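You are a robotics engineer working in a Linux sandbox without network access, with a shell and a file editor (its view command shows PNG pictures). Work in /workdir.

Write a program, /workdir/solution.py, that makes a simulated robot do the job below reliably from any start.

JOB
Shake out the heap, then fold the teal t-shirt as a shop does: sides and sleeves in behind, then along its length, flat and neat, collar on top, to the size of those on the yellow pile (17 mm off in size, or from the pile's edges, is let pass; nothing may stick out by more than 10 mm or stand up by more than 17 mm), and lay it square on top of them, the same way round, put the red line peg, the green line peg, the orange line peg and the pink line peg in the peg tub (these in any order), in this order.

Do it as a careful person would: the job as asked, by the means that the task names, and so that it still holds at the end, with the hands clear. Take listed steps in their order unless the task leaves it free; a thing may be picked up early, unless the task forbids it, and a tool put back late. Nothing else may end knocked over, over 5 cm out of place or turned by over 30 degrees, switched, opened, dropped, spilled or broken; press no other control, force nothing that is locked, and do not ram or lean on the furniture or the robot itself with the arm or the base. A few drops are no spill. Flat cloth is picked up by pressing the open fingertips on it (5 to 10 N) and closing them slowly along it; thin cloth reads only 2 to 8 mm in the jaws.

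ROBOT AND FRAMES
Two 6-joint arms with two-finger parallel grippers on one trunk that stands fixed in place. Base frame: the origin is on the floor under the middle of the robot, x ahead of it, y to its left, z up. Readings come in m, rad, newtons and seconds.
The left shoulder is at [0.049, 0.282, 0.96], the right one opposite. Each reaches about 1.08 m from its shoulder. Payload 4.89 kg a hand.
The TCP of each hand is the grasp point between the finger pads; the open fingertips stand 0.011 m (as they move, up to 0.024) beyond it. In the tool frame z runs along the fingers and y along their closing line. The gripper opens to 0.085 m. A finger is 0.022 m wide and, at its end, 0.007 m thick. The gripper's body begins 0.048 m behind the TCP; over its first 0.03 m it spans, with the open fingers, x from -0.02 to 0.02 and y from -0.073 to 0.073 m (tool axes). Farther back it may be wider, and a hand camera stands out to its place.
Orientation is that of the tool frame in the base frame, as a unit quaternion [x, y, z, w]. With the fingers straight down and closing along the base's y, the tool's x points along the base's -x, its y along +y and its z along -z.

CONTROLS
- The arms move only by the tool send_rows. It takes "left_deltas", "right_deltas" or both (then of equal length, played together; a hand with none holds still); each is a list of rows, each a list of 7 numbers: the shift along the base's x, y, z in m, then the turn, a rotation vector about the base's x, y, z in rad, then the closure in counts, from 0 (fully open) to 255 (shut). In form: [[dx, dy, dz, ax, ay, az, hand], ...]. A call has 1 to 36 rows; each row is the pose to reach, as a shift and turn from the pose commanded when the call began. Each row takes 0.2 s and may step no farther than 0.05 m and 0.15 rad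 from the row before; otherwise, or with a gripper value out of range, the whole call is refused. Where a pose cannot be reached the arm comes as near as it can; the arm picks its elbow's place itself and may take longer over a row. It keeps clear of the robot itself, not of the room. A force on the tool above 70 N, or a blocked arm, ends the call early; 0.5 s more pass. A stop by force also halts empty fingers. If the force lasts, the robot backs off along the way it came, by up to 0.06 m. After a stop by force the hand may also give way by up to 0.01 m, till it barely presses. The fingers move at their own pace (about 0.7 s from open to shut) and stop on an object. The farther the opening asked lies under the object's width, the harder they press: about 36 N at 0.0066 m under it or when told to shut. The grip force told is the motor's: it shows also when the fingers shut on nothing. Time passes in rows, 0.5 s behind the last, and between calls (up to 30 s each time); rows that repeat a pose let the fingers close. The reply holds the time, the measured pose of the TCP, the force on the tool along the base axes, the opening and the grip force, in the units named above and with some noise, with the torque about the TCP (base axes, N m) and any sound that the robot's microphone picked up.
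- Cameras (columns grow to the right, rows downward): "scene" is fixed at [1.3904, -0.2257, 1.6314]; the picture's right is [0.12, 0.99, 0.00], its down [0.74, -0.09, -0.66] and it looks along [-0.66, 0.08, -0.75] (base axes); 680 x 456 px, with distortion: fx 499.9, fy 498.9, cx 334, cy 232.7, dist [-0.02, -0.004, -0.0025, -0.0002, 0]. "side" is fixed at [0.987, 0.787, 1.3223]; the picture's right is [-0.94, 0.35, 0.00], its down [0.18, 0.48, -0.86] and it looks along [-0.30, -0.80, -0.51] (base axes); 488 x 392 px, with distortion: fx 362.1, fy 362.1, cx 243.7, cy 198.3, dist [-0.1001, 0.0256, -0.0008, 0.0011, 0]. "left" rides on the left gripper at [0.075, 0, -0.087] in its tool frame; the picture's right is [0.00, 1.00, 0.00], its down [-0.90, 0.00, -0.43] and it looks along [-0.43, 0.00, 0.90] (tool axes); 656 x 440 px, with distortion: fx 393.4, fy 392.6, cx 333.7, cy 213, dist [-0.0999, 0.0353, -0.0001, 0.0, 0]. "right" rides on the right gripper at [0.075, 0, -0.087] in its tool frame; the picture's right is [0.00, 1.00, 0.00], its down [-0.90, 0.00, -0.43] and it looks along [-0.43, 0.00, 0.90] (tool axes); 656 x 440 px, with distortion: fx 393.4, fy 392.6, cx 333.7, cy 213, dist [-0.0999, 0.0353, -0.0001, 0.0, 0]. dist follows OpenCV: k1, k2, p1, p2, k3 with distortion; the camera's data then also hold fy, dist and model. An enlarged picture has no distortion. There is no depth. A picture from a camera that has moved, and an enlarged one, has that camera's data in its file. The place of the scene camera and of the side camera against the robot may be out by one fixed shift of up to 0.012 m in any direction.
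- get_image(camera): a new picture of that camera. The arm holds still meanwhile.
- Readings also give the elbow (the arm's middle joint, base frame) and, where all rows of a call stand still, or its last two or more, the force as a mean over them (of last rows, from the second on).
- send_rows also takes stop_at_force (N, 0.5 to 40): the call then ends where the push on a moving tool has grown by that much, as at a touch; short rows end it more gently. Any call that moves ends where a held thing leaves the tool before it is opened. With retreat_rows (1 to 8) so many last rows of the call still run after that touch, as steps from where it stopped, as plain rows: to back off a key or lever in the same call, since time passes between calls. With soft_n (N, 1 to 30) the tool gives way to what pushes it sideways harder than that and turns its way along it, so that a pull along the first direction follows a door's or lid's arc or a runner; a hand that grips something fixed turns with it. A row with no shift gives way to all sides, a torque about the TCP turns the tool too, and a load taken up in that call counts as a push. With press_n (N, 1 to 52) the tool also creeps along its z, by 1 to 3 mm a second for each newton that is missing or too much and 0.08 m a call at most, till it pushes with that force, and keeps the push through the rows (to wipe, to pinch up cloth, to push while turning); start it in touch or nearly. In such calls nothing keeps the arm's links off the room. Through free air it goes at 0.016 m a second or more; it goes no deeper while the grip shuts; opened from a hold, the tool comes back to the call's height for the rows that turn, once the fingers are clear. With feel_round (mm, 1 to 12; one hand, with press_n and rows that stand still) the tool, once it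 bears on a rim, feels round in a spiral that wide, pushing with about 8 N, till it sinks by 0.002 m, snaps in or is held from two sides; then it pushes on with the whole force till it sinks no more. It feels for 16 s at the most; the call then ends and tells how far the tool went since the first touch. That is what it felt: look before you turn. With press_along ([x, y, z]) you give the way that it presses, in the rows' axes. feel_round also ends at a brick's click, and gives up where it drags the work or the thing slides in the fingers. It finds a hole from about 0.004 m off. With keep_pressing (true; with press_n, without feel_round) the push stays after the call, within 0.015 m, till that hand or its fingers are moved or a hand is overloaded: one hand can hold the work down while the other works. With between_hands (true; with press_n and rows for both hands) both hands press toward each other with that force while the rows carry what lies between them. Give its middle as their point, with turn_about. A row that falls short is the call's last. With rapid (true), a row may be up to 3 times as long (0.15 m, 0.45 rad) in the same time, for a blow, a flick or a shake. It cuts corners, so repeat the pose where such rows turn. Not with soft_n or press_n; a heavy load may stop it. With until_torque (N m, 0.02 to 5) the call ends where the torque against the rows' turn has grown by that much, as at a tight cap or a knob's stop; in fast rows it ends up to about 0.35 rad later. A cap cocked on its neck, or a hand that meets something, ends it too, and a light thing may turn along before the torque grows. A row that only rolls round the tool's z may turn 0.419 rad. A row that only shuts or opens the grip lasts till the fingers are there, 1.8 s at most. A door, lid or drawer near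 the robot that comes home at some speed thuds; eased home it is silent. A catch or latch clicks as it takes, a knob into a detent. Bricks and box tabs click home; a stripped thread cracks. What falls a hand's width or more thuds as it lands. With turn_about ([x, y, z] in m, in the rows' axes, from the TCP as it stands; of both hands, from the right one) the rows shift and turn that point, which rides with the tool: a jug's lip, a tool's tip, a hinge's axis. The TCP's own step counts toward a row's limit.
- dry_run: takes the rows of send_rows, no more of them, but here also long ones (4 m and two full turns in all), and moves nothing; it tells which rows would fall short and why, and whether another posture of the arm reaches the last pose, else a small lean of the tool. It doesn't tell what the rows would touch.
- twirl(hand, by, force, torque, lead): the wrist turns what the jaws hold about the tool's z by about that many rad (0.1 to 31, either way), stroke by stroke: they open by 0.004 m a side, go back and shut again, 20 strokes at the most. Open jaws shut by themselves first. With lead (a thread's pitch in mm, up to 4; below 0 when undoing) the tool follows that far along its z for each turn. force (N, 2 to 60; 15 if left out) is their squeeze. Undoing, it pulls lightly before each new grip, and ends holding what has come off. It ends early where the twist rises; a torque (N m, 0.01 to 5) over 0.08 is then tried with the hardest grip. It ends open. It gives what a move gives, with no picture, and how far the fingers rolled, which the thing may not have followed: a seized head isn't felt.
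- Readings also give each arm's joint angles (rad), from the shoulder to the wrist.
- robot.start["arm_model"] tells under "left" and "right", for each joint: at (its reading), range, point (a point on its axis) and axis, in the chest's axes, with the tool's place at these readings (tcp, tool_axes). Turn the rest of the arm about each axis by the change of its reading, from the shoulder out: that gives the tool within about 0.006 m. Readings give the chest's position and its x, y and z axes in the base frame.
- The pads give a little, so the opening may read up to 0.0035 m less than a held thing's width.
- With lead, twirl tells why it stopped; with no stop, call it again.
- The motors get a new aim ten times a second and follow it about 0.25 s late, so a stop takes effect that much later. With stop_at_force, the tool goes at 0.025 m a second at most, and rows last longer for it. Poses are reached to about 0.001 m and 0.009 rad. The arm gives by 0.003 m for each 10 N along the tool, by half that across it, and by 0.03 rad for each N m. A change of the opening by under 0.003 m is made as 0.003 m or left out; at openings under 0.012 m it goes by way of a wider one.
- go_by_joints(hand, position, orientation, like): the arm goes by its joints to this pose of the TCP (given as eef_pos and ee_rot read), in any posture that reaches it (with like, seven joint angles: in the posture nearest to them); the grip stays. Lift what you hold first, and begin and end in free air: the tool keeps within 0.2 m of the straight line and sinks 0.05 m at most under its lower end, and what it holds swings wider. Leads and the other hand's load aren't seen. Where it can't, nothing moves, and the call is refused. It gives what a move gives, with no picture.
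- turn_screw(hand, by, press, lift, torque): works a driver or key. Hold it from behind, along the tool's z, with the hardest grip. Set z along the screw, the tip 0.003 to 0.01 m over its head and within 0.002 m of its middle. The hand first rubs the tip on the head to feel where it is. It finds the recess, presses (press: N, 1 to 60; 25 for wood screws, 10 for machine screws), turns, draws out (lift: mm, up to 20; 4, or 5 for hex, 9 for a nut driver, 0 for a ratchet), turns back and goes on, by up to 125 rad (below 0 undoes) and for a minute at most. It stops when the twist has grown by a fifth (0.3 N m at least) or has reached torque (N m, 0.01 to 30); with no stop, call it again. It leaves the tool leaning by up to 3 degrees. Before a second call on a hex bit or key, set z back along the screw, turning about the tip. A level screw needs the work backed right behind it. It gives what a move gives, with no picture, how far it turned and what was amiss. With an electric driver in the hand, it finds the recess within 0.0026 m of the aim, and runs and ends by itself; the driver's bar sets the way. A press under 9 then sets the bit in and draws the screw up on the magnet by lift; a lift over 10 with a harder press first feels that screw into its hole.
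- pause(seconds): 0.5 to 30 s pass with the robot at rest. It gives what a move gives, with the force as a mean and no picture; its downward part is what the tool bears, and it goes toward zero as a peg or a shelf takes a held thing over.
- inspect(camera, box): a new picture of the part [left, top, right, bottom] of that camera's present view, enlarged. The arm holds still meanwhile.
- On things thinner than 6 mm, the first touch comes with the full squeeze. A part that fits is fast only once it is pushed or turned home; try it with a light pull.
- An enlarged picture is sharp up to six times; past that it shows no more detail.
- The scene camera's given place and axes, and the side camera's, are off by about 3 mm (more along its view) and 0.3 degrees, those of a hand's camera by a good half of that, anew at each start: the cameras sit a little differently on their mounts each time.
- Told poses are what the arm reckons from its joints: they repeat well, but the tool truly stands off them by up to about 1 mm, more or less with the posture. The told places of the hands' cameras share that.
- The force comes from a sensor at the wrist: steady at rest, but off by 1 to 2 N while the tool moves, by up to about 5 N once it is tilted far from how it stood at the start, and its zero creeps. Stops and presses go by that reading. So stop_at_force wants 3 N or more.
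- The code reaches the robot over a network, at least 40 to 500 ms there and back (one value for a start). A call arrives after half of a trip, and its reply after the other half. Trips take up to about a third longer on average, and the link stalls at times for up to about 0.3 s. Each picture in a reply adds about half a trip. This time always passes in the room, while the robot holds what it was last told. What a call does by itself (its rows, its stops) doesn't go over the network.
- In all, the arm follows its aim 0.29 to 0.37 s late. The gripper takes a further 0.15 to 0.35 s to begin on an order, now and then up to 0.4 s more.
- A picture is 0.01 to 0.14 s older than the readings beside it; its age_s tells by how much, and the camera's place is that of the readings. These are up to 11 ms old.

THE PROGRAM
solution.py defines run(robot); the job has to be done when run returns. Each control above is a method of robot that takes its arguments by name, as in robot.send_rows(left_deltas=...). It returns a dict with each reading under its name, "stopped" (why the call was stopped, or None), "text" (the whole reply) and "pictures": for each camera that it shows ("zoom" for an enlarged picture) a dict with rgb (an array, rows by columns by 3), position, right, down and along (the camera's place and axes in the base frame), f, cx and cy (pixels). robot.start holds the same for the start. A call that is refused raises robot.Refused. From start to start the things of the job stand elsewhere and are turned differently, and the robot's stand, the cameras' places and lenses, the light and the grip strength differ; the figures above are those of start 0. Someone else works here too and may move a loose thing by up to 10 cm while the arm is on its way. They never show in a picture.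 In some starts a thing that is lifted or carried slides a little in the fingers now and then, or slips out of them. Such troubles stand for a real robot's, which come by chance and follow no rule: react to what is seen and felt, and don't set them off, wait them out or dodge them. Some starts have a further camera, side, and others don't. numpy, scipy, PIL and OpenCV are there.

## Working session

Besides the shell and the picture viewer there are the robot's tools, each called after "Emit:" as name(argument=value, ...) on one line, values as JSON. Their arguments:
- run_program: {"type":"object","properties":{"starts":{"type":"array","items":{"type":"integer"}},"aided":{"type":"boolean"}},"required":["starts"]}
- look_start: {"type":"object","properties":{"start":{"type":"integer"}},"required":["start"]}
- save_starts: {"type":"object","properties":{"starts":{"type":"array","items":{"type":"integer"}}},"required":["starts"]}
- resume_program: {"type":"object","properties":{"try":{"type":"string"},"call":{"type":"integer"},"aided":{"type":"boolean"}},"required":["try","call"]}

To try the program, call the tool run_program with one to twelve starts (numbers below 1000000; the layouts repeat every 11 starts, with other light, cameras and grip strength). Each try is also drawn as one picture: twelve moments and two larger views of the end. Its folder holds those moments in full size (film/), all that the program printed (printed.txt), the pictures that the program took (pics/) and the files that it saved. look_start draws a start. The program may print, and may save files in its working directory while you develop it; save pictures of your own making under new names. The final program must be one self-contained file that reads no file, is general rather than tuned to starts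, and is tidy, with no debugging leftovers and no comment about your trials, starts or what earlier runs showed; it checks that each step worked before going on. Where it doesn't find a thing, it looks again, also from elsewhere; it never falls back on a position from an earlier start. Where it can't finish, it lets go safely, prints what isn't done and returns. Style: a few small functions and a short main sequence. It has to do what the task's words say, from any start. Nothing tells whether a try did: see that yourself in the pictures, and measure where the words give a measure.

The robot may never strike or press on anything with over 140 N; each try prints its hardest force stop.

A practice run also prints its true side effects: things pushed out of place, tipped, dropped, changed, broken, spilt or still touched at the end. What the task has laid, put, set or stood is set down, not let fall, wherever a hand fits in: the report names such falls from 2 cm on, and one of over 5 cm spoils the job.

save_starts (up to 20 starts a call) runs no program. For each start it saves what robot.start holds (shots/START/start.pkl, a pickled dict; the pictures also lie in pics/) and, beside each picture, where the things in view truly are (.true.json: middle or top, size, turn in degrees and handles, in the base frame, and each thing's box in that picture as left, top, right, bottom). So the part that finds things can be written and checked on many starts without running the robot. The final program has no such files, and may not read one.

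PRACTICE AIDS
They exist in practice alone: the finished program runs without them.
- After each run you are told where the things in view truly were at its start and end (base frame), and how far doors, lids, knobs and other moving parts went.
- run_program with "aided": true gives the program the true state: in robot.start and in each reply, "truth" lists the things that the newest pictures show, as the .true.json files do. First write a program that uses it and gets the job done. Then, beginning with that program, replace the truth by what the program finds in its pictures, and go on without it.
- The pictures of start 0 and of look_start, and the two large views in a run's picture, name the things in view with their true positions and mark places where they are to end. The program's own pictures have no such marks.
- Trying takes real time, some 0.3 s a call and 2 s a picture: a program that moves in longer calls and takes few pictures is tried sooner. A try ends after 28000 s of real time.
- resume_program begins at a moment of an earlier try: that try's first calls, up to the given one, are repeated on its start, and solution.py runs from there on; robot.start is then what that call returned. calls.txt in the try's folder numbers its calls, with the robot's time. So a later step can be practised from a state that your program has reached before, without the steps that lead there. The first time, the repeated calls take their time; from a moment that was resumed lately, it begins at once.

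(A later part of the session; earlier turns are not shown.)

```bash
cd /workdir; sed -n 1,420p dev/prog.py
```

```text
"""Shake out the teal t-shirt, fold it onto the yellow pile, then put the line pegs in the tub.

Angles are in degrees. A pose is [x, y, z, yaw, roll, tilt, opening], taken at the closed
fingertips. A spot is a wish for a pose, [x, y, z, yaw, lean along x, lean along y, opening], with z
the height of the lowest finger corner. A way is a dict that gives each moving hand a pose or spot.
"""
import itertools
import sys; sys.path.insert(0, '/workdir/dev'); from aid import *  #dev

import cv2
import numpy as np
from scipy.spatial import cKDTree
from scipy.spatial.distance import cdist
from scipy.spatial.transform import Rotation

SIDE = {"left": 1, "right": -1}
TABLE = 0.74
PILE_TOP = TABLE + 0.042
FOLDED = np.array([0.189, 0.229])  # width and length of a folded shirt
PEGS = ("red", "green", "orange", "pink")
OPEN = 0.085
TIP = 0.024  # from the TCP to the closed fingertips
UP = np.array([0.0, 0.0, 1.0])
DOWN = Rotation.from_quat([0, 1, 0, 0])
LEANS = np.array(list(itertools.product(range(-66, 67, 11), repeat=2)), float)


class Trouble(Exception):
    """A step did not work."""


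# ---------------------------------------------------------------- geometry

def bearing(v):
    return np.degrees(np.arctan2(v[1], v[0]))


def toward(angle):
    return np.array([np.cos(np.radians(angle)), np.sin(np.radians(angle))])


def unit(v):
    return v / np.linalg.norm(v, axis=-1, keepdims=True)


def wrap(angle, period=360):
    return (angle + period / 2) % period - period / 2


def spot(xy, z, yaw=0, lean=(0, 0), opening=0.0):
    return np.array([xy[0], xy[1], z, yaw, *lean, opening], float)


def shifted(q, by=(0, 0, 0), opening=None):
    return np.r_[q[:3] + by, q[3:6], q[6] if opening is None else opening]


def pair(xy, z, span, facing=0, yaw=90, lean=0, inward=0, opening=0.0):
    """Both hands abreast of the direction `facing`, leaning that way and toward each other."""
    across = toward(facing + 90)
    return {h: spot(xy + s * across * span / 2, z, facing + yaw,
                    lean * toward(facing) - s * inward * across, opening) for h, s in SIDE.items()}


def rotation(q):
    return Rotation.from_euler("ZXY", q[..., 3:6] * [1, 1, -1], degrees=True) * DOWN


def tcp(q):
    return q[..., :3] - TIP * rotation(q).as_matrix()[..., 2]


def overhang(q):
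    """How far the lowest finger corner lies under the pose's point."""
    x, y, z = rotation(q).as_matrix()[..., 2, :].T
    return 0.013 * (q[..., 6] / OPEN) ** 2.7 * z + abs(y) * (q[..., 6] / 2 + 0.004) + abs(x) * 0.011


# ---------------------------------------------------------------- reach and clearance

def arm_base(hand):
    return np.array([0.06, 0.42 * SIDE[hand], 0.96])


def easy_yaw(hand, xy):
    """The yaw that puts the last joint in the middle of its range."""
    return bearing(xy[:2] - arm_base(hand)[:2]) + 8 * SIDE[hand]


def arm(hand, q):
    """For each pose: balls (x, y, z, radius) that cover the arm, and a strain, over 0 if out of reach."""
    q, s, base = np.atleast_2d(q), SIDE[hand], arm_base(hand)
    x, y, z = rotation(q).as_matrix().transpose(2, 0, 1)
    grasp = q[:, :3] - TIP * z
    wrist3 = grasp - 0.2417 * z
    w = (wrist3 - base).T
    pan = np.arctan2(w[1], w[0]) + s * np.arcsin(0.128 / np.maximum(0.13, np.hypot(w[0], w[1])))
    out = np.c_[np.cos(pan), np.sin(pan), 0 * pan]
    normal = np.cross(UP, out)
    link = unit(np.cross(z, normal))
    wrist2 = wrist3 - 0.0997 * link
    wrist1 = wrist2 - ((wrist2 - base) * normal).sum(1, keepdims=True) * normal
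    far = np.linalg.norm(wrist1 - base, axis=1, keepdims=True)
    rise = np.arcsin((wrist1 - base)[:, 2:] / far)
    rise += np.arccos(np.minimum(1, (0.425 ** 2 + far ** 2 - 0.392 ** 2) / (0.85 * far)))
    elbow = base + 0.425 * (np.cos(rise) * out + np.sin(rise) * UP)
    parts = [(base - s * 0.138 * normal, elbow - s * 0.138 * normal, 0.06, 4), (elbow, wrist1, 0.052, 8),
             (wrist1, wrist2, 0.052, 3), (wrist2, wrist3 + 0.02 * link, 0.052, 3),
             (wrist3 - 0.03 * z, grasp - 0.1 * z, 0.048, 5),
             (grasp - 0.07 * z + 0.045 * y, grasp - 0.07 * z - 0.045 * y, 0.024, 4),
             (grasp - 0.09 * z, grasp - 0.095 * z + 0.075 * x, 0.027, 3)]
    balls = np.hstack([np.dstack([np.linspace(a, b, n, axis=1), np.full((len(q), n), radius)])
                       for a, b, radius, n in parts])
    twist = (x * link).sum(1) - np.cos(np.radians(14))
    low = TABLE + 0.008 - (balls[:, -12:, 2] - balls[:, -12:, 3]).min(1)
    return balls, np.max([far[:, 0] - 0.803, twist, low], axis=0)


def gaps(left, right):
    """Least distance between each posture of the left arm and each of the right."""
    a, b = left.reshape(-1, 4), right.reshape(-1, 4)
    free = cdist(a[:, :3], b[:, :3]) - a[:, 3:] - b[:, 3]
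    return free.reshape(*left.shape[:2], *right.shape[:2]).min((1, 3))


def choices(hand, wish):
    """The best poses for a spot, with their costs and balls. Open fingers come down level."""
    q = np.tile(wish, (len(LEANS), 1))
    q[:, 4:6] = LEANS
    if wish[6] > 0 and wish[2] < TABLE + 0.075:
        q = q[q[:, 4] == 0]
    q[:, 2] += overhang(q)
    balls, strain = arm(hand, q)
    off = abs(q[:, 4:6] - [wish[4:6] @ toward(wish[3] + 90), wish[4:6] @ toward(wish[3])])
    cost = off ** 1.5 @ [1, 4] + (strain > 0) * (1e3 + 1e5 * strain)
    best = np.argsort(cost)[:24]
    return q[best], cost[best], balls[best]


def tracks(hand, ways, now, either_way):
    """Choices along the ways for one hand; an empty hand may take its fingers either way round."""
    if hand not in ways[0]:
        return [(0, [(now[None], np.zeros(1), arm(hand, now)[0])] * len(ways))]
    spots = np.array([way[hand] for way in ways])
    twist = spots[:, 3] - [easy_yaw(hand, s) for s in spots]
    turns = [t for t in range(-540, 541, 180) if either_way and abs(twist + t).max() < 166]
    return [(2 * abs(twist + t).mean() + abs(spots[0, 3] + t - now[3]),
             [choices(hand, s + t * np.eye(7)[3]) for s in spots])
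            for t in turns or [180 * round((now[3] - spots[0, 3]) / 180)]]


def plan(ways, now, either_way=False):
    """Poses for ways of spots: each hand leans as near its wish as reach and the other arm allow."""
    plans = []
    for (left_cost, lefts), (right_cost, rights) in itertools.product(
            *[tracks(h, ways, now[h], either_way) for h in SIDE]):
        total, trail = np.array([[left_cost + right_cost]]), []
        before = [now[h][None] for h in SIDE]
        for left, right in zip(lefts, rights):
            weight = 0.15 if trail or not either_way else 0
            a, b = [weight * cdist(p[:, 4:6], c[0][:, 4:6]) ** 2 for p, c in zip(before, (left, right))]
            steps = total[:, :, None, None] + a[:, None, :, None] + b[None, :, None, :]
            steps = steps.reshape(total.size, len(left[0]), len(right[0]))
            trail.append((left[0], right[0], steps.argmin(0), total.shape))
            crowding = 4e4 * np.maximum(0, 0.026 - gaps(left[2], right[2]))
            total, before = steps.min(0) + left[1][:, None] + right[1] + crowding, (left[0], right[0])
        pick, poses = np.unravel_index(total.argmin(), total.shape), []
        for *both, came, shape in reversed(trail):
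            poses.insert(0, {h: q[k] for h, q, k in zip(SIDE, both, pick) if h in ways[0]})
            pick = np.unravel_index(came[pick], shape)
        plans.append((total.min(), poses))
    logplan(*min(plans, key=lambda p: p[0]), arm)  #dev
    return min(plans, key=lambda p: p[0])[1]


# ---------------------------------------------------------------- moving

def between(start, end, step):
    """The fewest even rows that take each hand from start to end."""
    for n in itertools.count(1):
        rows = {h: np.linspace(start[h], end[h], n + 1) for h in start}
        if all(np.linalg.norm(np.diff(tcp(q), axis=0), axis=1).max() < step
               and (rotation(q[1:]) * rotation(q[:-1]).inv()).magnitude().max() < 0.14
               for q in rows.values()):
            return [{h: rows[h][i] for h in start} for i in range(1, n + 1)]


class Bot:
    """The two arms, driven in poses."""

    def __init__(self, robot):
        self.robot, self.reading, self.wood = robot, robot.start, {}
        self.opening = {h: min(OPEN, robot.start[h + "_width"]) for h in SIDE}

    def pose(self, hand):
        turn = Rotation.from_quat(self.reading[hand + "_ee_rot"])
        tips = self.reading[hand + "_eef_pos"] + TIP * turn.as_matrix()[:, 2]
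        yaw, roll, tilt = (turn * DOWN.inv()).as_euler("ZXY", degrees=True)
        easy = easy_yaw(hand, tips)
        return np.r_[tips, easy + wrap(yaw - easy), roll, -tilt, self.opening[hand]]

    def poses(self):
        return {h: self.pose(h) for h in SIDE}

    def width(self, hand):
        return self.reading[hand + "_width"]

    def holds(self, hand):
        return self.opening[hand] == 0 and self.width(hand) > 0.0005

    def send(self, rows, **options):
        """One call that plays these ways, a row each. Tells why it stopped, if it did."""
        deltas = {}
        for h in rows[0]:
            now, q = self.pose(h), np.array([row[h] for row in rows])
            turn = (rotation(q) * rotation(now).inv()).as_rotvec()
            deltas[h + "_deltas"] = np.c_[tcp(q) - tcp(now), turn, np.round(255 * (1 - q[:, 6] / OPEN))].tolist()
        try:
            self.reading = self.robot.send_rows(**deltas, **options)
        except self.robot.Refused as refusal:
            raise Trouble(f"a move was refused: {refusal}")
        self.opening.update({h: q[6] for h, q in rows[-1].items()})
        logsend(self)  #dev
        return self.reading["stopped"]

    def move(self, *ways, step=0.046):
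        """Go through ways of poses; a hand that a way leaves out keeps its pose."""
        now = self.poses()
        rows = [{h: now[h] for h in SIDE if any(h in way for way in ways)}]
        for way in ways:
            rows += between(rows[-1], {**rows[-1], **way}, step)
        clear = [gaps(*[arm(h, row.get(h, now[h]))[0] for h in SIDE])[0, 0] for row in rows]
        logmove(rows, clear, arm)  #dev
        if min(clear) < min(-0.01, clear[0] - 0.003):
            raise Trouble("the arms would meet")
        for part in np.array_split(rows[1:], int(np.ceil((len(rows) - 1) / 36))):
            stopped = self.send(part)
            if stopped:
                raise Trouble(stopped)
        if any(np.linalg.norm(self.pose(h)[:3] - q[:3]) > 0.03 for h, q in rows[-1].items()):
            raise Trouble("a hand fell short")

    def carry(self, *ways, either_way=False, step=0.046):
        """Go through ways of spots."""
        self.move(*plan(ways, self.poses(), either_way), step=step)

    def nudge(self, hands, by=(0, 0, 0), opening=None):
        self.move({h: shifted(self.pose(h), by, opening) for h in hands})

    def feel_down(self, hand, floor, force=4):
        """Sink till the hand, or what it holds, touches something. Tells the height reached."""
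        q = self.pose(hand)
        rows = between({hand: q}, {hand: shifted(q, UP * (floor + overhang(q) - q[2]))}, 0.01)
        self.send(rows, stop_at_force=force)
        return self.pose(hand)[2] - overhang(self.pose(hand))

    def slide_fingers(self, hands, opening, force):
        """Press the fingertips down and slide them to this opening, with a slight rub."""
        now = self.poses()
        rows = [{h: shifted(now[h], np.r_[rub * toward(now[h][3]), 0], now[h][6] + (opening - now[h][6]) * i / 4)
                 for h in hands} for i, rub in enumerate(0.0013 * np.array([0, -1, 1, -1, 1]))]
        self.send(rows, press_n=force, press_along=[0, 0, -1])

    def shake(self, hands, by):
        now = self.poses()
        rows = [{h: shifted(now[h], k * np.array(by)) for h in hands} for k in (-1, -1, 0, 0) * 3]
        if self.send(rows, rapid=True):
            raise Trouble("the shirt left the hand in the shake")

    def picture(self, camera):
        """A new picture, with the tint that the table had in this camera's first one."""
        picture = logpic(self.robot.get_image(camera=camera))["pictures"][camera]  #dev
        #final picture = self.robot.get_image(camera=camera)["pictures"][camera]
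        if camera not in self.wood:
            self.wood[camera] = usual(tints(picture, TABLE), WOOD, 0.7)
        return {**picture, "wood": self.wood[camera]}


# ---------------------------------------------------------------- seeing

CELL = 0.002
GRID = np.dstack(np.meshgrid(np.arange(0.53, 1.25, CELL), np.arange(-0.8, 0.8, CELL), indexing="ij"))
# A tint is log(red / green) + 1j * log(blue / green); all but WOOD are taken against the table's own.
WOOD = 0.24 - 0.36j
TINTS = {"wood": 0, "cream": -0.1 + 0.26j, "grey": -0.2 + 0.33j, "blue": -0.36 + 0.5j, "teal": -0.62 + 0.2j,
         "yellow": 0.02 - 0.33j, "red": 0.75 + 0.18j, "green": -0.62 - 0.2j, "orange": 0.3 - 0.19j,
         "pink": 0.28 + 0.5j}


def laid_out(picture, z):
    """The picture as it would lie on the level z, cell by cell of GRID."""
    rays = np.dstack([GRID, np.full(GRID.shape[:2], z)]) - picture["position"]
    depth = np.maximum(rays @ picture["along"], 1e-3)
    x, y = rays @ picture["right"] / depth, rays @ picture["down"] / depth
    k1, k2, p1, p2, k3 = picture.get("dist", np.zeros(5))
    r2 = np.minimum(x * x + y * y, 2)
    radial = 1 + k1 * r2 + k2 * r2 ** 2 + k3 * r2 ** 3
    u = picture["cx"] + picture["f"] * (x * radial + 2 * p1 * x * y + p2 * (r2 + 2 * x * x))
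    v = picture["cy"] + picture.get("fy", picture["f"]) * (y * radial + p1 * (r2 + 2 * y * y) + 2 * p2 * x * y)
    return cv2.remap(np.float32(picture["rgb"]), np.float32(u), np.float32(v), cv2.INTER_LINEAR)


def tints(picture, z):
    """The tint of each cell; not a number where it is dark or out of view."""
    red, green, blue = np.log(cv2.GaussianBlur(laid_out(picture, z), (0, 0), 0.7) + 8).transpose(2, 0, 1)
    return np.where(red + green + blue > 7.5, red - green + 1j * (blue - green), np.nan)


def usual(tint, guess, within):
    """The median of those tints on the table that are near a guess."""
    near = np.append(tint[(abs(tint - guess) < within) & (GRID[..., 0] > 0.58)], guess)
    return np.median(near.real) + 1j * np.median(near.imag)


def colours(picture, z):
    """For each cell, the index of the nearest of TINTS."""
    tint = tints(picture, z)
    tint = np.nan_to_num(tint - usual(tint, picture["wood"], 0.15))
    return np.argmin([abs(tint - t) for t in TINTS.values()], axis=0)


def grain(picture, z):
    """The fine light and dark of a picture, laid out on the level z."""
    shade = np.log(laid_out(picture, z).sum(2) + 20)
    return cv2.GaussianBlur(shade, (0, 0), 0.6) - cv2.GaussianBlur(shade, (0, 0), 2)


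def heights(pictures, levels):
    """For each cell, the level at which two pictures show the same grain."""
    matches = []
    for z in levels:
        a, b = [g / np.sqrt(cv2.GaussianBlur(g * g, (0, 0), 2) + 1e-5) for g in (grain(p, z) for p in pictures)]
        matches.append(cv2.GaussianBlur(a * b, (0, 0), 4))
    return cv2.medianBlur(np.float32(levels[np.argmax(matches, axis=0)]), 5)


def cells(view, colour):
    return np.uint8(view == list(TINTS).index(colour))


def outlines(mask, bridge=1):
    """Outlines of the patches in a mask, as points on the table, the largest first."""
    mask = cv2.morphologyEx(cv2.medianBlur(mask, 3), cv2.MORPH_CLOSE, np.ones((bridge, bridge), np.uint8))
    found = sorted(cv2.findContours(mask, cv2.RETR_EXTERNAL, cv2.CHAIN_APPROX_NONE)[0], key=cv2.contourArea)
    return [GRID[c[:, 0, 1], c[:, 0, 0]] for c in reversed(found)]


def filled(outline):
    corners = np.int32(np.round((outline - GRID[0, 0]) / CELL)[:, ::-1])
    return cv2.fillPoly(np.zeros(GRID.shape[:2], np.uint8), [corners], 1)


def covered(outline):
    return filled(cv2.convexHull(np.float32(outline))[:, 0])


def middle(outline):
    return GRID[filled(outline) > 0].mean(0)


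def area(outline):
    return cv2.contourArea(np.float32(outline))


def box(outline):
    """Centre, bearing of the long sides, and (width, length) of the tightest rectangle."""
    centre, size, angle = cv2.minAreaRect(np.float32(outline))
    return np.array(centre), wrap(angle + 90 * (size[1] > size[0]), 180), np.sort(size)


def find(view, colour, least=0.005):
    """The outline of the largest patch of a colour, or None if it covers less than `least` square metres."""
    found = outlines(cells(view, colour), bridge=3)
    return found[0] if found and area(found[0]) > least else None


def find_peg(view, colour):
    """The outline of a peg, or None. The shirt's print is left out, and the orange blur around red."""
    mask, shirt = cells(view, colour), find(view, "teal")
    if colour == "orange":
        mask &= 1 - cv2.dilate(cv2.medianBlur(cells(view, "red"), 3), np.ones((7, 7), np.uint8))
    if shirt is not None:
        mask &= 1 - cv2.dilate(covered(shirt), np.ones((7, 7), np.uint8))
    for outline in outlines(mask, bridge=7):
        centre, _, (width, length) = box(outline)
        if centre[0] > 0.56 and width < 0.045 and 0.035 < length < 0.085 and area(outline) > 0.0004:
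            return outline
    return None


def survey(bot, mid, apart=0.125):
    """Raise both hands, open, over the line y = mid and see the table with both their cameras."""
    up = {h: spot(q, max(q[2], 0.83), q[3], opening=q[6]) for h, q in bot.poses().items()}
    out = {h: spot([min(q[0], 0.8), mid + SIDE[h] * max(0.16, SIDE[h] * (q[1] - mid))], max(q[2], 0.9), q[3],
                   opening=OPEN) for h, q in up.items()}
    bot.move(*plan([up, out], bot.poses()), pair([0.63, mid], 1.196, 2 * apart, yaw=0, opening=OPEN))
    left, right = [colours(bot.picture(h), TABLE + 0.006) for h in SIDE]
    return np.where(GRID[..., 1] > mid, left, right)


def look_down(bot, hand, xy, z):
    """A picture from as straight above a point as the hand can get; the other hand stands back."""
    other, = set(SIDE) - {hand}
    poses = np.array([[xy[0] - 0.06 - 0.0048 * tilt, xy[1], z, 0, 0, tilt, bot.opening[hand]]
                      for tilt in range(-22, 45, 11)])
    bot.move({hand: poses[np.argmin(np.maximum(0, arm(hand, poses)[1]))],
              other: spot([0.55, SIDE[other] * max(0.3, SIDE[other] * xy[1] + 0.4)], 1.15, opening=OPEN)})
    return bot.picture(hand)


def locate(bot, hand, colour, near, z):
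    """The outline of a large thing, seen from above. If it is not near that place, the scene camera is asked."""
    for _ in range(3):
        if near is not None:
            outline = find(colours(look_down(bot, hand, near, z + 0.26), z), colour)
            if outline is not None and np.linalg.norm(middle(outline) - near) < 0.04:
                return outline
        if near is None or outline is None:
            outline = find(colours(bot.picture("scene"), z), colour)
        near = None if outline is None else middle(outline)
```

```bash
cd /workdir; sed -n 420,740p dev/prog.py
```

```text
        near = None if outline is None else middle(outline)
    raise Trouble(f"nothing {colour} is to be seen")


# ---------------------------------------------------------------- the shirt's shape

def traced(corners):
    return np.vstack([np.linspace(a, b, int(np.linalg.norm(b - a) / 0.003) + 1, endpoint=False)
                      for a, b in zip(corners[:-1], corners[1:])])


HALF_SHIRT = np.array([(0, 0.006), (0.05, 0), (0.15, 0.052), (0.24, 0.105), (0.19, 0.18), (0.15, 0.17),
                       (0.148, 0.415), (0, 0.415)])
SLEEVE_TIP, HEM_CORNER = HALF_SHIRT[3], HALF_SHIRT[6]
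SHIRT = traced(np.vstack([HALF_SHIRT, (HALF_SHIRT * [-1, 1])[-2::-1]]))
ONE_SIDE = SHIRT[(SHIRT[:, 0] < 0.07) & (SHIRT[:, 1] < 0.38)]
LAID = SHIRT[(SHIRT[:, 0] < 0) | (SHIRT[:, 1] < 0.26)]  # the far hem corner may be tucked under


class Frame:
    """Places on a shirt: across its middle line, and along that from the collar to the hem."""

    def __init__(self, outline, origin, along):
        self.outline, self.origin, self.along = outline, origin, along
        self.across = np.array([along[1], -along[0]])
        self.points = (outline - origin) @ np.array([self.across, along]).T

    def at(self, across, along):
        return self.origin + across * self.across + along * self.along

    def crossing(self, axis, value):
        """The two outermost places where the outline meets a line of the frame."""
        others = self.points[abs(self.points[:, axis] - value) < 0.004, 1 - axis]
        if not len(others):
            raise Trouble("the shirt is out of shape")
        return np.array([others.min(), others.max()])

    def sides(self, along):
        return self.crossing(1, along)

    def ends(self, across):
        return self.crossing(0, across)

    def corner(self, guess, outward):
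        """The point of the outline near a guess that lies farthest in a direction."""
        off = np.linalg.norm(self.points - guess, axis=1)
        return self.outline[np.argmax(self.points @ outward - (off > off.min() + 0.03))]


def fit(outline, model):
    """Lay a model outline on a seen one. Gives the mean misfit and the shirt's frame."""
    tree, fits = cKDTree(outline), []
    points = model @ [1, 1j]
    seen = outline @ [1, 1j]
    for turn, centre in itertools.product(np.exp(2j * np.pi * np.arange(12) / 12),
                                          (points.mean(), points.mean() / 2 + 0.1j, 0.2j)):
        shift = seen.mean() - turn * centre
        for scale in np.geomspace(0.05, 0.006, 30):
            moved = turn * points + shift
            off, nearest = tree.query(np.c_[moved.real, moved.imag])
            weights = 1 / (1 + (off / scale) ** 2)
            a, b = np.average(points, weights=weights), np.average(seen[nearest], weights=weights)
            turn = np.exp(1j * np.angle(weights @ ((seen[nearest] - b) * np.conj(points - a))))
            shift = b - turn * a
        fits.append((np.minimum(off, 0.03).mean(), shift, turn))
    misfit, shift, turn = min(fits, key=lambda f: f[0])
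    return misfit, Frame(outline, np.array([shift.real, shift.imag]), np.array([-turn.imag, turn.real]))


def shows_print(view, outline):
    return (covered(outline) & cells(view, "red")).sum() * CELL ** 2 > 0.0004


# ---------------------------------------------------------------- handling the shirt

def pinch(bot, ways, least=0.002):
    """Pinch the cloth at the first of these ways, again where it reads thinner than `least`.

    Gives the poses for the other ways.
    """
    at = ways[0]
    over = {h: shifted(s, [0, 0.06 * SIDE[h] * (len(at) > 1), 0.085]) for h, s in at.items()}
    poses = plan([over, {h: shifted(s, 0.04 * UP) for h, s in at.items()}, *ways], bot.poses(), True)
    bot.move(*poses[:2], {h: shifted(q, 0.01 * UP) for h, q in poses[2].items()}, poses[2])
    squeeze(bot, list(at), least)
    return poses[3:]


def squeeze(bot, hands, least):
    opening = bot.opening[hands[0]]
    for again in range(3):
        if again:
            bot.slide_fingers(hands, min(OPEN, opening + 0.008 * again), 5)
        bot.slide_fingers(hands, 0, 9.5 if again else K.get('force', 7))
        log('PINCH', again, least, [bot.width(h) for h in hands])  #dev
        hands = [h for h in hands if bot.width(h) < least]
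        if not hands:
            return
    if not all(bot.holds(h) for h in hands):
        raise Trouble("the fingers caught no cloth")


def release(bot, away=(0, 0), opening=0.026, depth=0.03):
    """Open both hands a little and draw them off the cloth."""
    ease = np.r_[0.004 * np.array(away), 0.004]
    bot.move(*[{h: shifted(q, k * ease, k * opening) for h, q in bot.poses().items()} for k in (0.5, 1)])
    back = {}
    for h, q in bot.poses().items():
        along_fingers = shifted(q, ease + 0.008 * UP - depth * rotation(q).as_matrix()[:, 2])
        back[h] = along_fingers if arm(h, along_fingers)[1][0] < 0.004 else shifted(q, 0.04 * UP)
    bot.move(back)


def let_go(bot, mid):
    """After trouble: set down what the hands still hold, in the working room, and open them."""
    now = bot.poses()
    bot.carry({h: spot(q, max(q[2], 0.9), q[3], opening=q[6]) for h, q in now.items()})
    if any(bot.holds(h) for h in SIDE):
        bot.carry(*[{h: spot([x, mid + 0.13 * SIDE[h]], z, q[3], opening=q[6]) for h, q in now.items()}
                    for x, z in ((0.8, 1.1), (0.72, TABLE + 0.05))])
        release(bot)


def see_shirt(bot, mid):
    """The shirt's outline, and whether its print shows."""
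    view = survey(bot, mid)
    outline = find(view, "teal")
    if outline is None or np.linalg.norm(middle(outline) - [0.8, mid]) > 0.2:
        return locate(bot, "right", "teal", None if outline is None else middle(outline), TABLE + 0.004), False
    return outline, shows_print(view, outline)


def within_tip(outline, tip):
    """A point to pinch just inside a tip of the cloth, and the bearing from the tip inward."""
    inward = unit(middle(outline[np.linalg.norm(outline - tip, axis=1) < 0.05]) - tip)
    return tip + 0.021 * inward, bearing(inward)


def loose_tip(outline, corner=None):
    """The tip in the right hand's reach that sticks out farthest, or that is nearest to a known corner."""
    out = np.linalg.norm(outline - middle(outline), axis=1)
    peaks = out >= np.max([np.roll(out, k) for k in range(-15, 16)], axis=0)
    far = np.linalg.norm(outline - arm_base("right")[:2], axis=1)
    if corner is not None:
        return outline[np.argmax(out - np.linalg.norm(outline - corner, axis=1) - 100 * np.maximum(0, far - 1.08))]
    return outline[np.argmax(out + peaks - 100 * np.maximum(0, far - 0.96))]


def pinch_one(bot, hand, xy, inward):
    """Pinch the cloth at one point, where it may lie on other folds or on the pile."""
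    wishes = [spot(xy, TABLE + 0.002, inward + turn, opening=0.044) for turn in (90, 60, 120, 30, 150, 0)]
    wish = min(wishes, key=lambda s: arm(hand, plan([{hand: s}], bot.poses(), True)[0][hand])[1][0] > 0)
    poses = plan([{hand: shifted(wish, z * UP)} for z in (0.14, 0.06, 0)], bot.poses(), True)
    bot.move(*poses[:2])
    bot.feel_down(hand, TABLE + 0.001)
    squeeze(bot, [hand], 0.002)


def shake_out(bot, mid, xy, inward):
    """Shake the shirt by one point, take its lowest corner as well, and lay it out drawn taut between the two.

    Gives the place of that corner.
    """
    bot.carry({"left": spot([0.55, max(0.4, xy[1] + 0.4)], 1.15, opening=OPEN)})
    pinch_one(bot, "right", xy, inward)
    bot.nudge(["right"], (-0.01, 0, 0.05))
    bot.carry(*[{"right": spot(p, z)} for p, z in (
        (xy - [0.05, 0], 0.99), ((0.76, (xy[1] + mid + 0.1) / 2), 1.2), ((0.76, mid + 0.1), 1.2))], either_way=True)
    bot.shake(["right"], 0.05 * UP)
    bot.carry(*[{"right": spot([0.76, mid + y], z)} for y, z in ((0.1, 1.18), (0.05, 1.08), (-0.25, 0.84))])
    bot.carry({"left": spot([0.68, mid + 0.15], 1.08, opening=OPEN)})
    rope = find(colours(bot.picture("left"), TABLE + 0.006), "teal")
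    if rope is None:
        raise Trouble("the shirt is not under the right hand")
    lowest = rope[np.argmax(rope[:, 1])]
    xy = lowest + 0.62 * (within_tip(rope, lowest)[0] - lowest)
    log('ROPE', lowest, xy)  #dev
    pinch(bot, [{"left": spot(xy, TABLE + 0.002, bearing(xy - bot.pose("right")[:2]) - 90, opening=0.044)}])
    span = np.linalg.norm(bot.pose("left")[:3] - bot.pose("right")[:3])
    bot.carry(pair([0.73, mid], 0.98, 0.85 * span, yaw=0), pair([0.68, mid], 1.1, span - 0.015, yaw=0))
    span -= 0.015
    while span < 0.52 and bot.reading["right_contact_force"][1] - bot.reading["left_contact_force"][1] < 2.6:
        span += 0.015
        bot.carry(pair([0.68, mid], 1.1, span, yaw=0))
    bot.carry(*[pair([0.87, mid - 0.005] - back * toward(18), z, span, 18, yaw=0)
                for back, z in ((0.32, 1.06), (0.3, 0.93), (0.19, 0.83), (0.02, 0.78), (0, 0.75))])
    corner = bot.pose("left")[:2]
    release(bot)
    return corner


def lay_by_side(bot, mid, upper, lower, turn_over):
    """Hang the shirt by two points of its near side and draw it flat onto the table, collar to the right."""
    centre, span, facing = (upper + lower) / 2, np.linalg.norm(lower - upper), bearing(lower - upper) - 90
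    ways = [pair(centre, TABLE + 0.002, span, facing, opening=0.04),
            pair(centre + 0.02 * toward(facing), TABLE + 0.1, span, facing)]
    span += 0.006
    ways.append(pair(centre + 0.05 * toward(facing), 1.0, span, 0.6 * facing))
    if turn_over:
        path = [(0.68, 1.22, 0), (0.56, 1.24, 0), (0.56, 1.18, 0), (0.62, 1.1, 0), (0.85, 0.87, 0),
                (0.96, 0.785, 0), (0.99, 0.755, 0)]
    else:
        path = [(0.85, 1.22, 0), (1.02, 1.22, 30), (1.03, 1.17, 30), (0.98, 1.1, 30), (0.75, 0.87, 30),
                (0.625, 0.785, 40), (0.595, 0.752, 40)]
    poses = pinch(bot, ways + [pair([x, mid - 0.02], z, span, lean=lean) for x, z, lean in path])
    bot.move(*poses[:3])
    bot.shake(SIDE, 0.03 * UP)
    bot.move(*poses[3:])
    release(bot, (1 if turn_over else -1, 0))


def sleeve_and_hem(shirt):
    """Where to pinch the near side of a shirt that lies open there."""
    sleeve = shirt.corner(SLEEVE_TIP * [-1, 1], [-1, -0.3])
    hem = shirt.corner(HEM_CORNER * [-1, 1], [-0.7, 0.7])
    down_side = unit(hem - sleeve)
    inward = toward(bearing(down_side) - 90)
    return sleeve + 0.018 * inward + 0.008 * down_side, hem + 0.011 * inward - 0.04 * down_side


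def as_strip(outline):
    """The frame of a shirt that lies lengthwise, collar to the right, or None."""
    centre, axis, (_, length) = box(outline)
    along = toward(axis % 180)
    strip = Frame(outline, centre - along * length / 2, along)
    return strip if 0.39 < length < 0.48 and 70 < axis % 180 < 135 else None


def spread(bot, mid):
    """Get the shirt to lie open, face up, collar to the right. Gives its frame."""
    lays, corner = 0, None
    for _ in range(K['looks']):
        outline, face_up = see_shirt(bot, mid)
        if _ == K['looks'] - 1 and K.get('stop'): log('FIT', [0, 0, 0], face_up); return  #dev
        (whole, shirt), (one, side), strip = fit(outline, LAID), fit(outline, ONE_SIDE), as_strip(outline)
        other, mirrored = fit(outline, ONE_SIDE * [-1, 1])
        log('FIT', np.round([whole, one, other], 4), face_up, shirt.origin, bearing(shirt.along), bearing(side.along))  #dev
        lays += 1
        if whole < 0.007 and face_up and area(outline) > 0.118 and 85 < bearing(shirt.along) < 125:
            return shirt
        if one < 0.006 and 15 < bearing(side.along) < 130 and lays < 4:
            lay_by_side(bot, mid, *sleeve_and_hem(side), turn_over=not face_up)
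        elif strip and face_up and lays < 2:
            log('OPEN')  #dev
            lay_by_side(bot, mid, *[strip.at(strip.sides(u)[0] + 0.013, u) for u in (0.065, 0.385)], turn_over=True)
        else:
            holds = [(frame.at(s * 0.19, 0.1), bearing(-s * frame.across))
                     for misfit, frame, s in ((one, side, -1), (other, mirrored, 1)) if misfit < 0.006]
            holds = [h for h in holds if np.linalg.norm(h[0] - arm_base("right")[:2]) < 1.0]
            hold = holds[0] if holds else within_tip(outline, loose_tip(outline, corner))
            log('TIP', *hold, len(holds))  #dev
            lays, corner = 1, shake_out(bot, mid, *hold)
    raise Trouble("the shirt does not lie open")


def fold_line(shirt, at_shoulder, at_hem):
    """Where the line of a side fold meets the shoulder and the hem: (middle, length, facing)."""
    shoulder = shirt.at(at_shoulder, shirt.ends(at_shoulder)[0] + 0.02)
    hem = shirt.at(at_hem, shirt.ends(at_hem)[1] - 0.018)
    return (shoulder + hem) / 2, np.linalg.norm(hem - shoulder), bearing(hem - shoulder) - 90


def fold_near_side(bot, mid, shirt):
    """Lift the shirt by the near fold line, so that side and sleeve hang behind, and lay it down on them."""
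    centre, span, facing = fold_line(shirt, -K['f'][0], -K['f'][1])
    ways = [pair(centre, TABLE + 0.002, span, facing, opening=K['w'])]
    span += K['taut']
    ways += [pair(centre + on * toward(facing), TABLE + z, span, facing) for on, z in ((0.04, 0.1), (0.2, 0.3))]
    ways += [pair([0.635, mid - 0.02] + on * toward(15), TABLE + z, span, 15, lean=lean) for on, z, lean in (
        (0.33, 0.36, 25), (0.345, 0.33, 25), (0.33, 0.26, 25), (0.27, 0.2, 25), (0.13, 0.105, 30),
        (0.035, 0.04, 40), (0, 0.006, 40))]
    poses = pinch(bot, ways, 0.0033)
    bot.move(*poses[:3])
    bot.shake(SIDE, 0.025 * UP)
    bot.move(*poses[3:])
    release(bot, -toward(15), 0.024)


def fold_far_side(bot, mid):
    """Lift the far fold line till side and sleeve hang free, and lay it down on them."""
    outline, face_up = see_shirt(bot, mid)
    misfit, shirt = fit(outline, np.c_[np.maximum(SHIRT[:, 0], -np.mean(K['f'])), SHIRT[:, 1]])
    log('FIT2', misfit, shirt.origin, bearing(shirt.along))  #dev
    if misfit > 0.009 or not face_up or not 70 < bearing(shirt.along) < 130:
        raise Trouble("the first side is not folded in")
    centre, span, facing = fold_line(shirt, shirt.sides(0.08)[0] + K['W'][0], shirt.sides(0.36)[0] + K['W'][1])
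    ways = [pair(centre, TABLE + 0.002, span, facing, opening=K['w'])]
    ways += [pair(centre - back * toward(facing), TABLE + z, span + K['taut'], facing, lean=-lean)
             for back, z, lean in K['tuck']]
    bot.move(*pinch(bot, ways, 0.0033), step=0.04)
    release(bot, toward(facing), 0.024)


def see_strip(bot, mid):
    """The frame of the shirt once both sides are folded in."""
    outline, face_up = see_shirt(bot, mid)
    strip = as_strip(outline)
    log('STRIP', strip and [round(np.ptp(strip.sides(u)) * 1e3) for u in (0.05, 0.12, 0.22, 0.32, 0.38)], box(outline)[2])  #dev
    if not (strip and face_up and 0.13 < box(outline)[2][0] < 0.24):
        raise Trouble("the sides are not folded in neatly")
    return strip


PILE_STEP = np.array([-0.005, 0.033, 4])  # x, y and turn


class Pile:
    """Where the yellow pile was last seen: its middle, and the bearing of its collar."""

    def __init__(self, bot):
        outline = find(survey(bot, 0, 0.33), "yellow")
        self.centre, self.pushed = None if outline is None else middle(outline), 0
        self.look(bot)

    def look(self, bot):
        """The collar is in the half with the more seams."""
        outline = locate(bot, "right", "yellow", self.centre, PILE_TOP - 0.006)
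        self.centre, axis, _ = box(outline)
        seams = cv2.GaussianBlur(grain(bot.picture("right"), PILE_TOP), (0, 0), 0.8) ** 2
        far, near = [seams[np.linalg.norm(GRID - self.centre - s * 0.055 * toward(axis), axis=2) < 0.04].mean()
                     for s in (1, -1)]
```

```bash
cd /workdir; sed -n 740,1010p dev/prog.py
```

```text
                     for s in (1, -1)]
        log('PILE', self.centre, axis, _, np.round(np.sqrt([far, near]), 4))  #dev
        self.collar = axis if near < 2 * far else axis + 180

    def at(self, to_collar, to_left):
        return self.centre + to_collar * toward(self.collar) + to_left * toward(self.collar + 90)

    def push(self, bot, steps):
        """Slide the pile by so many PILE_STEPs, with the open right fingers against its side."""
        ways = []
        for done, off, z in ((0, 0.07, 0.13), (0, 0.035, 0.007), (0, 0.005, 0.007), (1, 0.005, 0.007),
                             (1, 0.035, 0.007), (1, 0.07, 0.13)):
            *centre, collar = np.r_[self.centre, self.collar] + done * steps * PILE_STEP
            on = np.sign(steps) * toward(collar + 90)
            ways.append({"right": spot(centre - (FOLDED[0] / 2 + off) * on, TABLE + z, collar + 90, 33 * on, 0.08)})
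        poses = plan(ways, bot.poses(), True)
        bot.move(*poses[:2])
        bot.move(*poses[2:5], step=0.012)
        bot.move(poses[5])
        self.centre, self.collar, self.pushed = np.array(centre), collar, self.pushed + steps

    def bring_in_reach(self, bot):
        """Slide the pile over, if need be, till the left hand reaches its collar."""
        for steps in range(6):
            *centre, collar = np.r_[self.centre, self.collar] + steps * PILE_STEP
            wish = pair(centre + 0.115 * toward(collar), PILE_TOP + 0.215, 0.075, collar)["left"]
            if arm("left", choices("left", wish)[0][0])[1][0] < 0.004:
                break
        if steps:
            self.push(bot, steps)
            self.look(bot)


def fold_onto_pile(bot, strip, pile):
    """Lift the strip by its middle, so that the hem half hangs behind, and lay it on the pile, collar first.

    The hands lean further toward each other while it hangs, which keeps the side folds from opening.
    """
    near, far = strip.sides(FOLDED[1])
    centre, span = strip.at((near + far) / 2, K['al']), far - near - 2 * K['inset']
    d = (K['wy'] - 0.056) / 2
    facing, to_collar, (a, b) = bearing(-strip.along), -strip.along, K['inward']
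    ways = [pair(centre, TABLE + 0.004, span, facing, inward=a, opening=K['wy'])]
    span += K['tauty']
    ways += [pair(centre + on * to_collar - [back, 0], TABLE + z, span, facing, inward=min(a + 11 * k, b))
             for on, back, z, k in ((0.02, 0, 0.05, 0), (0.08, 0.01, 0.135, 1), (0.12, 0.035, 0.255, 1))]
    lifted, high = centre + 0.12 * to_collar - [0.035, 0], PILE_TOP + 0.25
    turned, start = np.array([0.7, max(lifted[1], -0.1)]), pile.at(0.115, 0)
    ways += [pair(lifted + (turned - lifted) * k, high, span, facing + (pile.collar - facing) * k,
                  inward=min(a + 11 * j, b)) for k, j in ((0.25, 1), (0.5, 2), (0.75, 2), (1, 3))]
    ways += [pair(turned + (start - turned) * k, high, span, pile.collar, inward=b) for k in (0.5, 1)]
    lay = [pair(pile.at(on + d * k, -0.002), PILE_TOP + z - d * (1 - k), span, pile.collar, lean=lean,
                inward=b if k < 1 else a + 11)
           for (on, z, lean), k in zip(K['lay'], (0, 0, 0.5, 1, 1))]
    poses = pinch(bot, ways + lay, 0.005)
    bot.move(*poses[:-len(lay)])
    bot.move(*poses[-len(lay):], step=0.03)
    release(bot, -toward(pile.collar), 0.028, 0.03 + 1.5 * d)
    bot.nudge(SIDE, (-0.02, 0, 0.05))


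def take_off_pile(bot, mid, pile, outline):
    """Lift the folded shirt by the tips of its collar and draw it out in the working room."""
    packet = Frame(outline, pile.centre, toward(pile.collar))
    start, span, facing, end = min(packet.ends(at)[1] for at in (-0.055, 0.055)) - 0.011, 0.105, -72, [0.79, mid - 0.17]
    ways = [pair(pile.at(start, 0), PILE_TOP + 0.008, span, pile.collar, inward=22, opening=0.028)]
    ways += [pair(pile.at(on, 0), PILE_TOP + z, span + 0.004, pile.collar, inward=22)
             for on, z in ((0.06, 0.1), (-0.05, 0.3), (-0.05, 0.45))]
    ways += [pair(end - back * toward(facing), TABLE + z, span + 0.004, turn, inward=22) for back, z, turn in (
        (0.2, 0.49, facing / 2), (0.4, 0.46, facing), (0.4, 0.38, facing), (0.36, 0.31, facing),
        (0.15, 0.12, facing), (0.035, 0.035, facing), (0, 0.008, facing))]
    bot.move(*pinch(bot, ways))
    release(bot, toward(facing))


class Packet:
    """The folded shirt as seen on the pile."""

    def __init__(self, bot, pile):
        bot.carry({h: spot(q, max(q[2], 0.95), q[3], opening=OPEN) for h, q in bot.poses().items()})
        log('VIEWS', *pile.centre, pile.collar)  #dev
        pictures = [look_down(bot, "right", pile.centre + [0.03, 0.06 * s], PILE_TOP + 0.29) for s in (1, -1)]
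        view = np.where(GRID[..., 1] > pile.centre[1], *[colours(p, PILE_TOP + 0.012) for p in pictures])
        self.outline = find(view, "teal")
        if self.outline is None or not shows_print(view, self.outline) or area(self.outline) > 0.06:
            raise Trouble("the shirt does not lie folded on the pile")
        self.points = Frame(self.outline, pile.centre, toward(pile.collar)).points
        self.out = np.r_[self.points.max(0), -self.points.min(0)] - np.tile(FOLDED, 2) / 2
        inner = cv2.erode(covered(self.outline), np.ones((13, 13), np.uint8)) > 0
        self.cells, self.heights = GRID[inner], heights(pictures, PILE_TOP + np.arange(0, 0.07, 0.002))[inner] - PILE_TOP
        self.top = np.percentile(self.heights, 97) + 0.003
        log('END', np.round(np.ptp(self.points, axis=0) * 1e3), 'right far left near', np.round(self.out * 1e3), 'top', round(self.top * 1e3))  #dev

    def miss(self):
        """By how much it misses the limits of size, place and height; 0 or less if it keeps them."""
        return max(self.out.max() - 0.01, -self.out.min() - 0.017, self.top - 0.038,
                   abs(np.ptp(self.points, axis=0) - FOLDED).max() - 0.017)


def pat_flat(bot, pile, packet):
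    """Press the highest places of the folded shirt down."""
    left = packet.heights.copy()
    for _ in range(K['pats']):
        xy = packet.cells[np.argmax([np.percentile(left[np.linalg.norm(packet.cells - c, axis=1) < 0.016], 30)
                                     for c in packet.cells[::7]]) * 7]
        left[np.linalg.norm(packet.cells - xy, axis=1) < 0.025] = 0
        bot.carry(*[{"right": spot(xy, PILE_TOP + z, pile.collar, opening=0.025)} for z in (0.07, 0.03)])
        log('PAT', xy - pile.centre, bot.feel_down("right", PILE_TOP, 12) - PILE_TOP)  #dev
        bot.nudge(["right"], 0.06 * UP)


def push_in(bot, pile, packet, side):
    """Push in what sticks out on one side (1 is the right one), with the open fingers held along that side."""
    out = packet.points[:, 0] * side
    along = np.median(packet.points[out > out.max() - 0.005, 1])
    bot.carry(*[{"right": spot(pile.at(along, -side * off), PILE_TOP + z, pile.collar + 90, opening=0.035)}
                for off, z in ((out.max() + 0.025, 0.08), (out.max() + 0.025, 0.002), (out.max() + 0.012, 0.002))])
    bot.carry(*[{"right": spot(pile.at(along, -side * off), PILE_TOP + z, pile.collar + 90, opening=0.035)}
                for off, z in ((out.max() - 0.004, 0.002), (out.max() + 0.02, 0.002), (out.max() + 0.025, 0.08))], step=0.01)


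def fold_shirt(bot, mid, pile):
    """Fold the shirt onto the pile, anew if a step fails. Tells whether it lies there as it should."""
    packet = None
    for _ in range(K['tries']):
        nextknobs(_)  #dev
        try:
            if packet:
                packet, outline = None, packet.outline
                take_off_pile(bot, mid, pile, outline)
            shirt = spread(bot, mid)
            if _ and K.get('stop'): return  #dev
            fold_near_side(bot, mid, shirt)
            fold_far_side(bot, mid)
            survey(bot, mid)
            pile.look(bot)
            pile.bring_in_reach(bot)
            fold_onto_pile(bot, see_strip(bot, mid), pile)
            packet = Packet(bot, pile)
            pat_flat(bot, pile, packet)
            packet = Packet(bot, pile)
            if max(packet.out[::2]) > 0.003:
                push_in(bot, pile, packet, 1 if packet.out[0] > packet.out[2] else -1)
                packet = Packet(bot, pile)
            if packet.miss() <= 0 and not K.get('again'):
                return True
        except Trouble as trouble:
            print("Folding:", trouble)
            log('TROUBLE', trouble)  #dev
            let_go(bot, mid)
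    return False


# ---------------------------------------------------------------- the pegs

def take_peg(bot, colour, outline):
    """Grip a peg across its middle with the left hand and lift it."""
    hand = "left"
    for _ in range(4):
        centre, axis, _ = box(outline)
        bot.carry({hand: spot(centre, TABLE + 0.12, axis, opening=0.06)}, either_way=True)
        outline = find_peg(colours(bot.picture(hand), TABLE + 0.014), colour)
        if outline is None:
            raise Trouble(f"the {colour} peg is not where it was seen")
        if np.linalg.norm(box(outline)[0] - centre) < 0.015:
            break
    centre, axis, _ = box(outline)
    log('PEG', colour, *box(outline))  #dev
    bot.carry(*[{hand: spot(centre, TABLE + z, axis, opening=0.04)} for z in (0.07, 0.036)])
    if bot.feel_down(hand, TABLE - 0.003) > TABLE + 0.016:
        raise Trouble(f"the fingers do not get down beside the {colour} peg")
    bot.nudge([hand], 0.004 * UP)
    bot.nudge([hand], opening=0)
    bot.nudge([hand], 0.09 * UP)
    if not 0.006 < bot.width(hand) < 0.032:
        raise Trouble(f"the {colour} peg is not in the fingers")


def set_peg_down(bot, xy, axis, highest):
    """Lower the peg till it touches, and let go only if that is no higher than `highest`."""
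    hand = "left"
    bot.carry(*[{hand: spot(xy, TABLE + z, axis)} for z in (0.11, 0.064)], either_way=True)
    if bot.feel_down(hand, TABLE - 0.003) > highest:
        raise Trouble("the peg met something on its way down")
    bot.nudge([hand], 0.001 * UP, max(bot.width(hand), 0.015) + 0.011)
    bot.nudge([hand], 0.09 * UP)


def free_place(view, mid):
    """A place on the left of the working room that is clear of the pegs and the tub."""
    taken = sum(cells(view, colour) for colour in (*PEGS, "blue", "teal"))
    room = cv2.distanceTransform(1 - cv2.medianBlur(taken, 3), cv2.DIST_L2, 3)
    x, y = GRID.transpose(2, 0, 1)
    allowed = (0.6 < x) & (x < 0.8) & (mid + 0.33 < y) & (y < mid + 0.45)
    return GRID[allowed][np.argmax(room[allowed])]


def put_peg_back(bot, place):
    """After trouble: lift the left hand and lay aside a peg that it still holds."""
    bot.nudge(["left"], UP * max(0, TABLE + 0.11 - bot.pose("left")[2]))
    if bot.holds("left"):
        set_peg_down(bot, place, 0, np.inf)


def make_room(bot, pile):
    """Choose the middle line of the room between pile and tub, and lay aside the pegs that are in it."""
    least = max(pile.at(end * FOLDED[1] / 2, FOLDED[0] / 2)[1] for end in (1, -1)) + 0.235
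    for _ in range(6):
        view = survey(bot, 0, 0.33)
        tub = find(view, "blue")
        most = least if tub is None else tub[:, 1].min() - 0.255
        mid = np.clip(0, least, most) if least < most else (least + most) / 2
        pegs = {colour: find_peg(view, colour) for colour in PEGS}
        pegs = [(c, o) for c, o in pegs.items() if o is not None and (o @ [-0.2, 1]).min() < mid + 0.1]
        log('ROOM', mid, least, most, [p[0] for p in pegs])  #dev
        if not pegs:
            break
        place = free_place(view, mid)
        try:
            take_peg(bot, *pegs[0])
            set_peg_down(bot, place, 0, TABLE + 0.02)
        except Trouble as trouble:
            print("Laying a peg aside:", trouble)
            put_peg_back(bot, place)
    return mid


def pegs_to_tub(bot, mid):
    """Lay the pegs in the tub, two side by side and two across those. Gives those that are not in it."""
    inside, tub = [], None
    for _ in range(10):
        view = survey(bot, 0, 0.33)
        seen = find(view, "blue")
        tub = middle(seen) if seen is not None else tub
        pegs = {colour: find_peg(view, colour) for colour in PEGS}
        pegs = {c: o for c, o in pegs.items() if o is not None and (tub is None or np.linalg.norm(box(o)[0] - tub) > 0.06)}
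        inside = [colour for colour in inside if colour not in pegs]
        if not pegs:
            break
        colour = min(pegs, key=lambda c: box(pegs[c])[0][0])
        try:
            take_peg(bot, colour, pegs[colour])
            tub, axis, _ = box(locate(bot, "left", "blue", tub, TABLE + 0.034))
            log('TUB', tub, axis, _)  #dev
            offset, turn = [(0.022, 0), (-0.022, 0), (0.017, 90), (-0.017, 90)][len(inside)]
            if not bot.holds("left"):
                raise Trouble(f"the {colour} peg slipped out")
            set_peg_down(bot, tub + offset * toward(axis + turn + 180 * (axis < 0)), axis + turn + 90, TABLE + 0.046)
            inside.append(colour)
        except Trouble as trouble:
            print("Putting a peg in the tub:", trouble)
            put_peg_back(bot, free_place(view, mid))
    return [colour for colour in PEGS if colour not in inside]


def run(robot):
    return guarded(main, robot)  #dev
def main(robot):  #dev
    bot = Bot(robot)
    pile = Pile(bot)
    pile.bring_in_reach(bot)
    mid = make_room(bot, pile)
    fold_shirt(bot, mid, pile)
    if pile.pushed:
        pile.push(bot, -pile.pushed)
    if K.get('pegs'):  #dev
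        print('left out:', pegs_to_tub(bot, mid))
```

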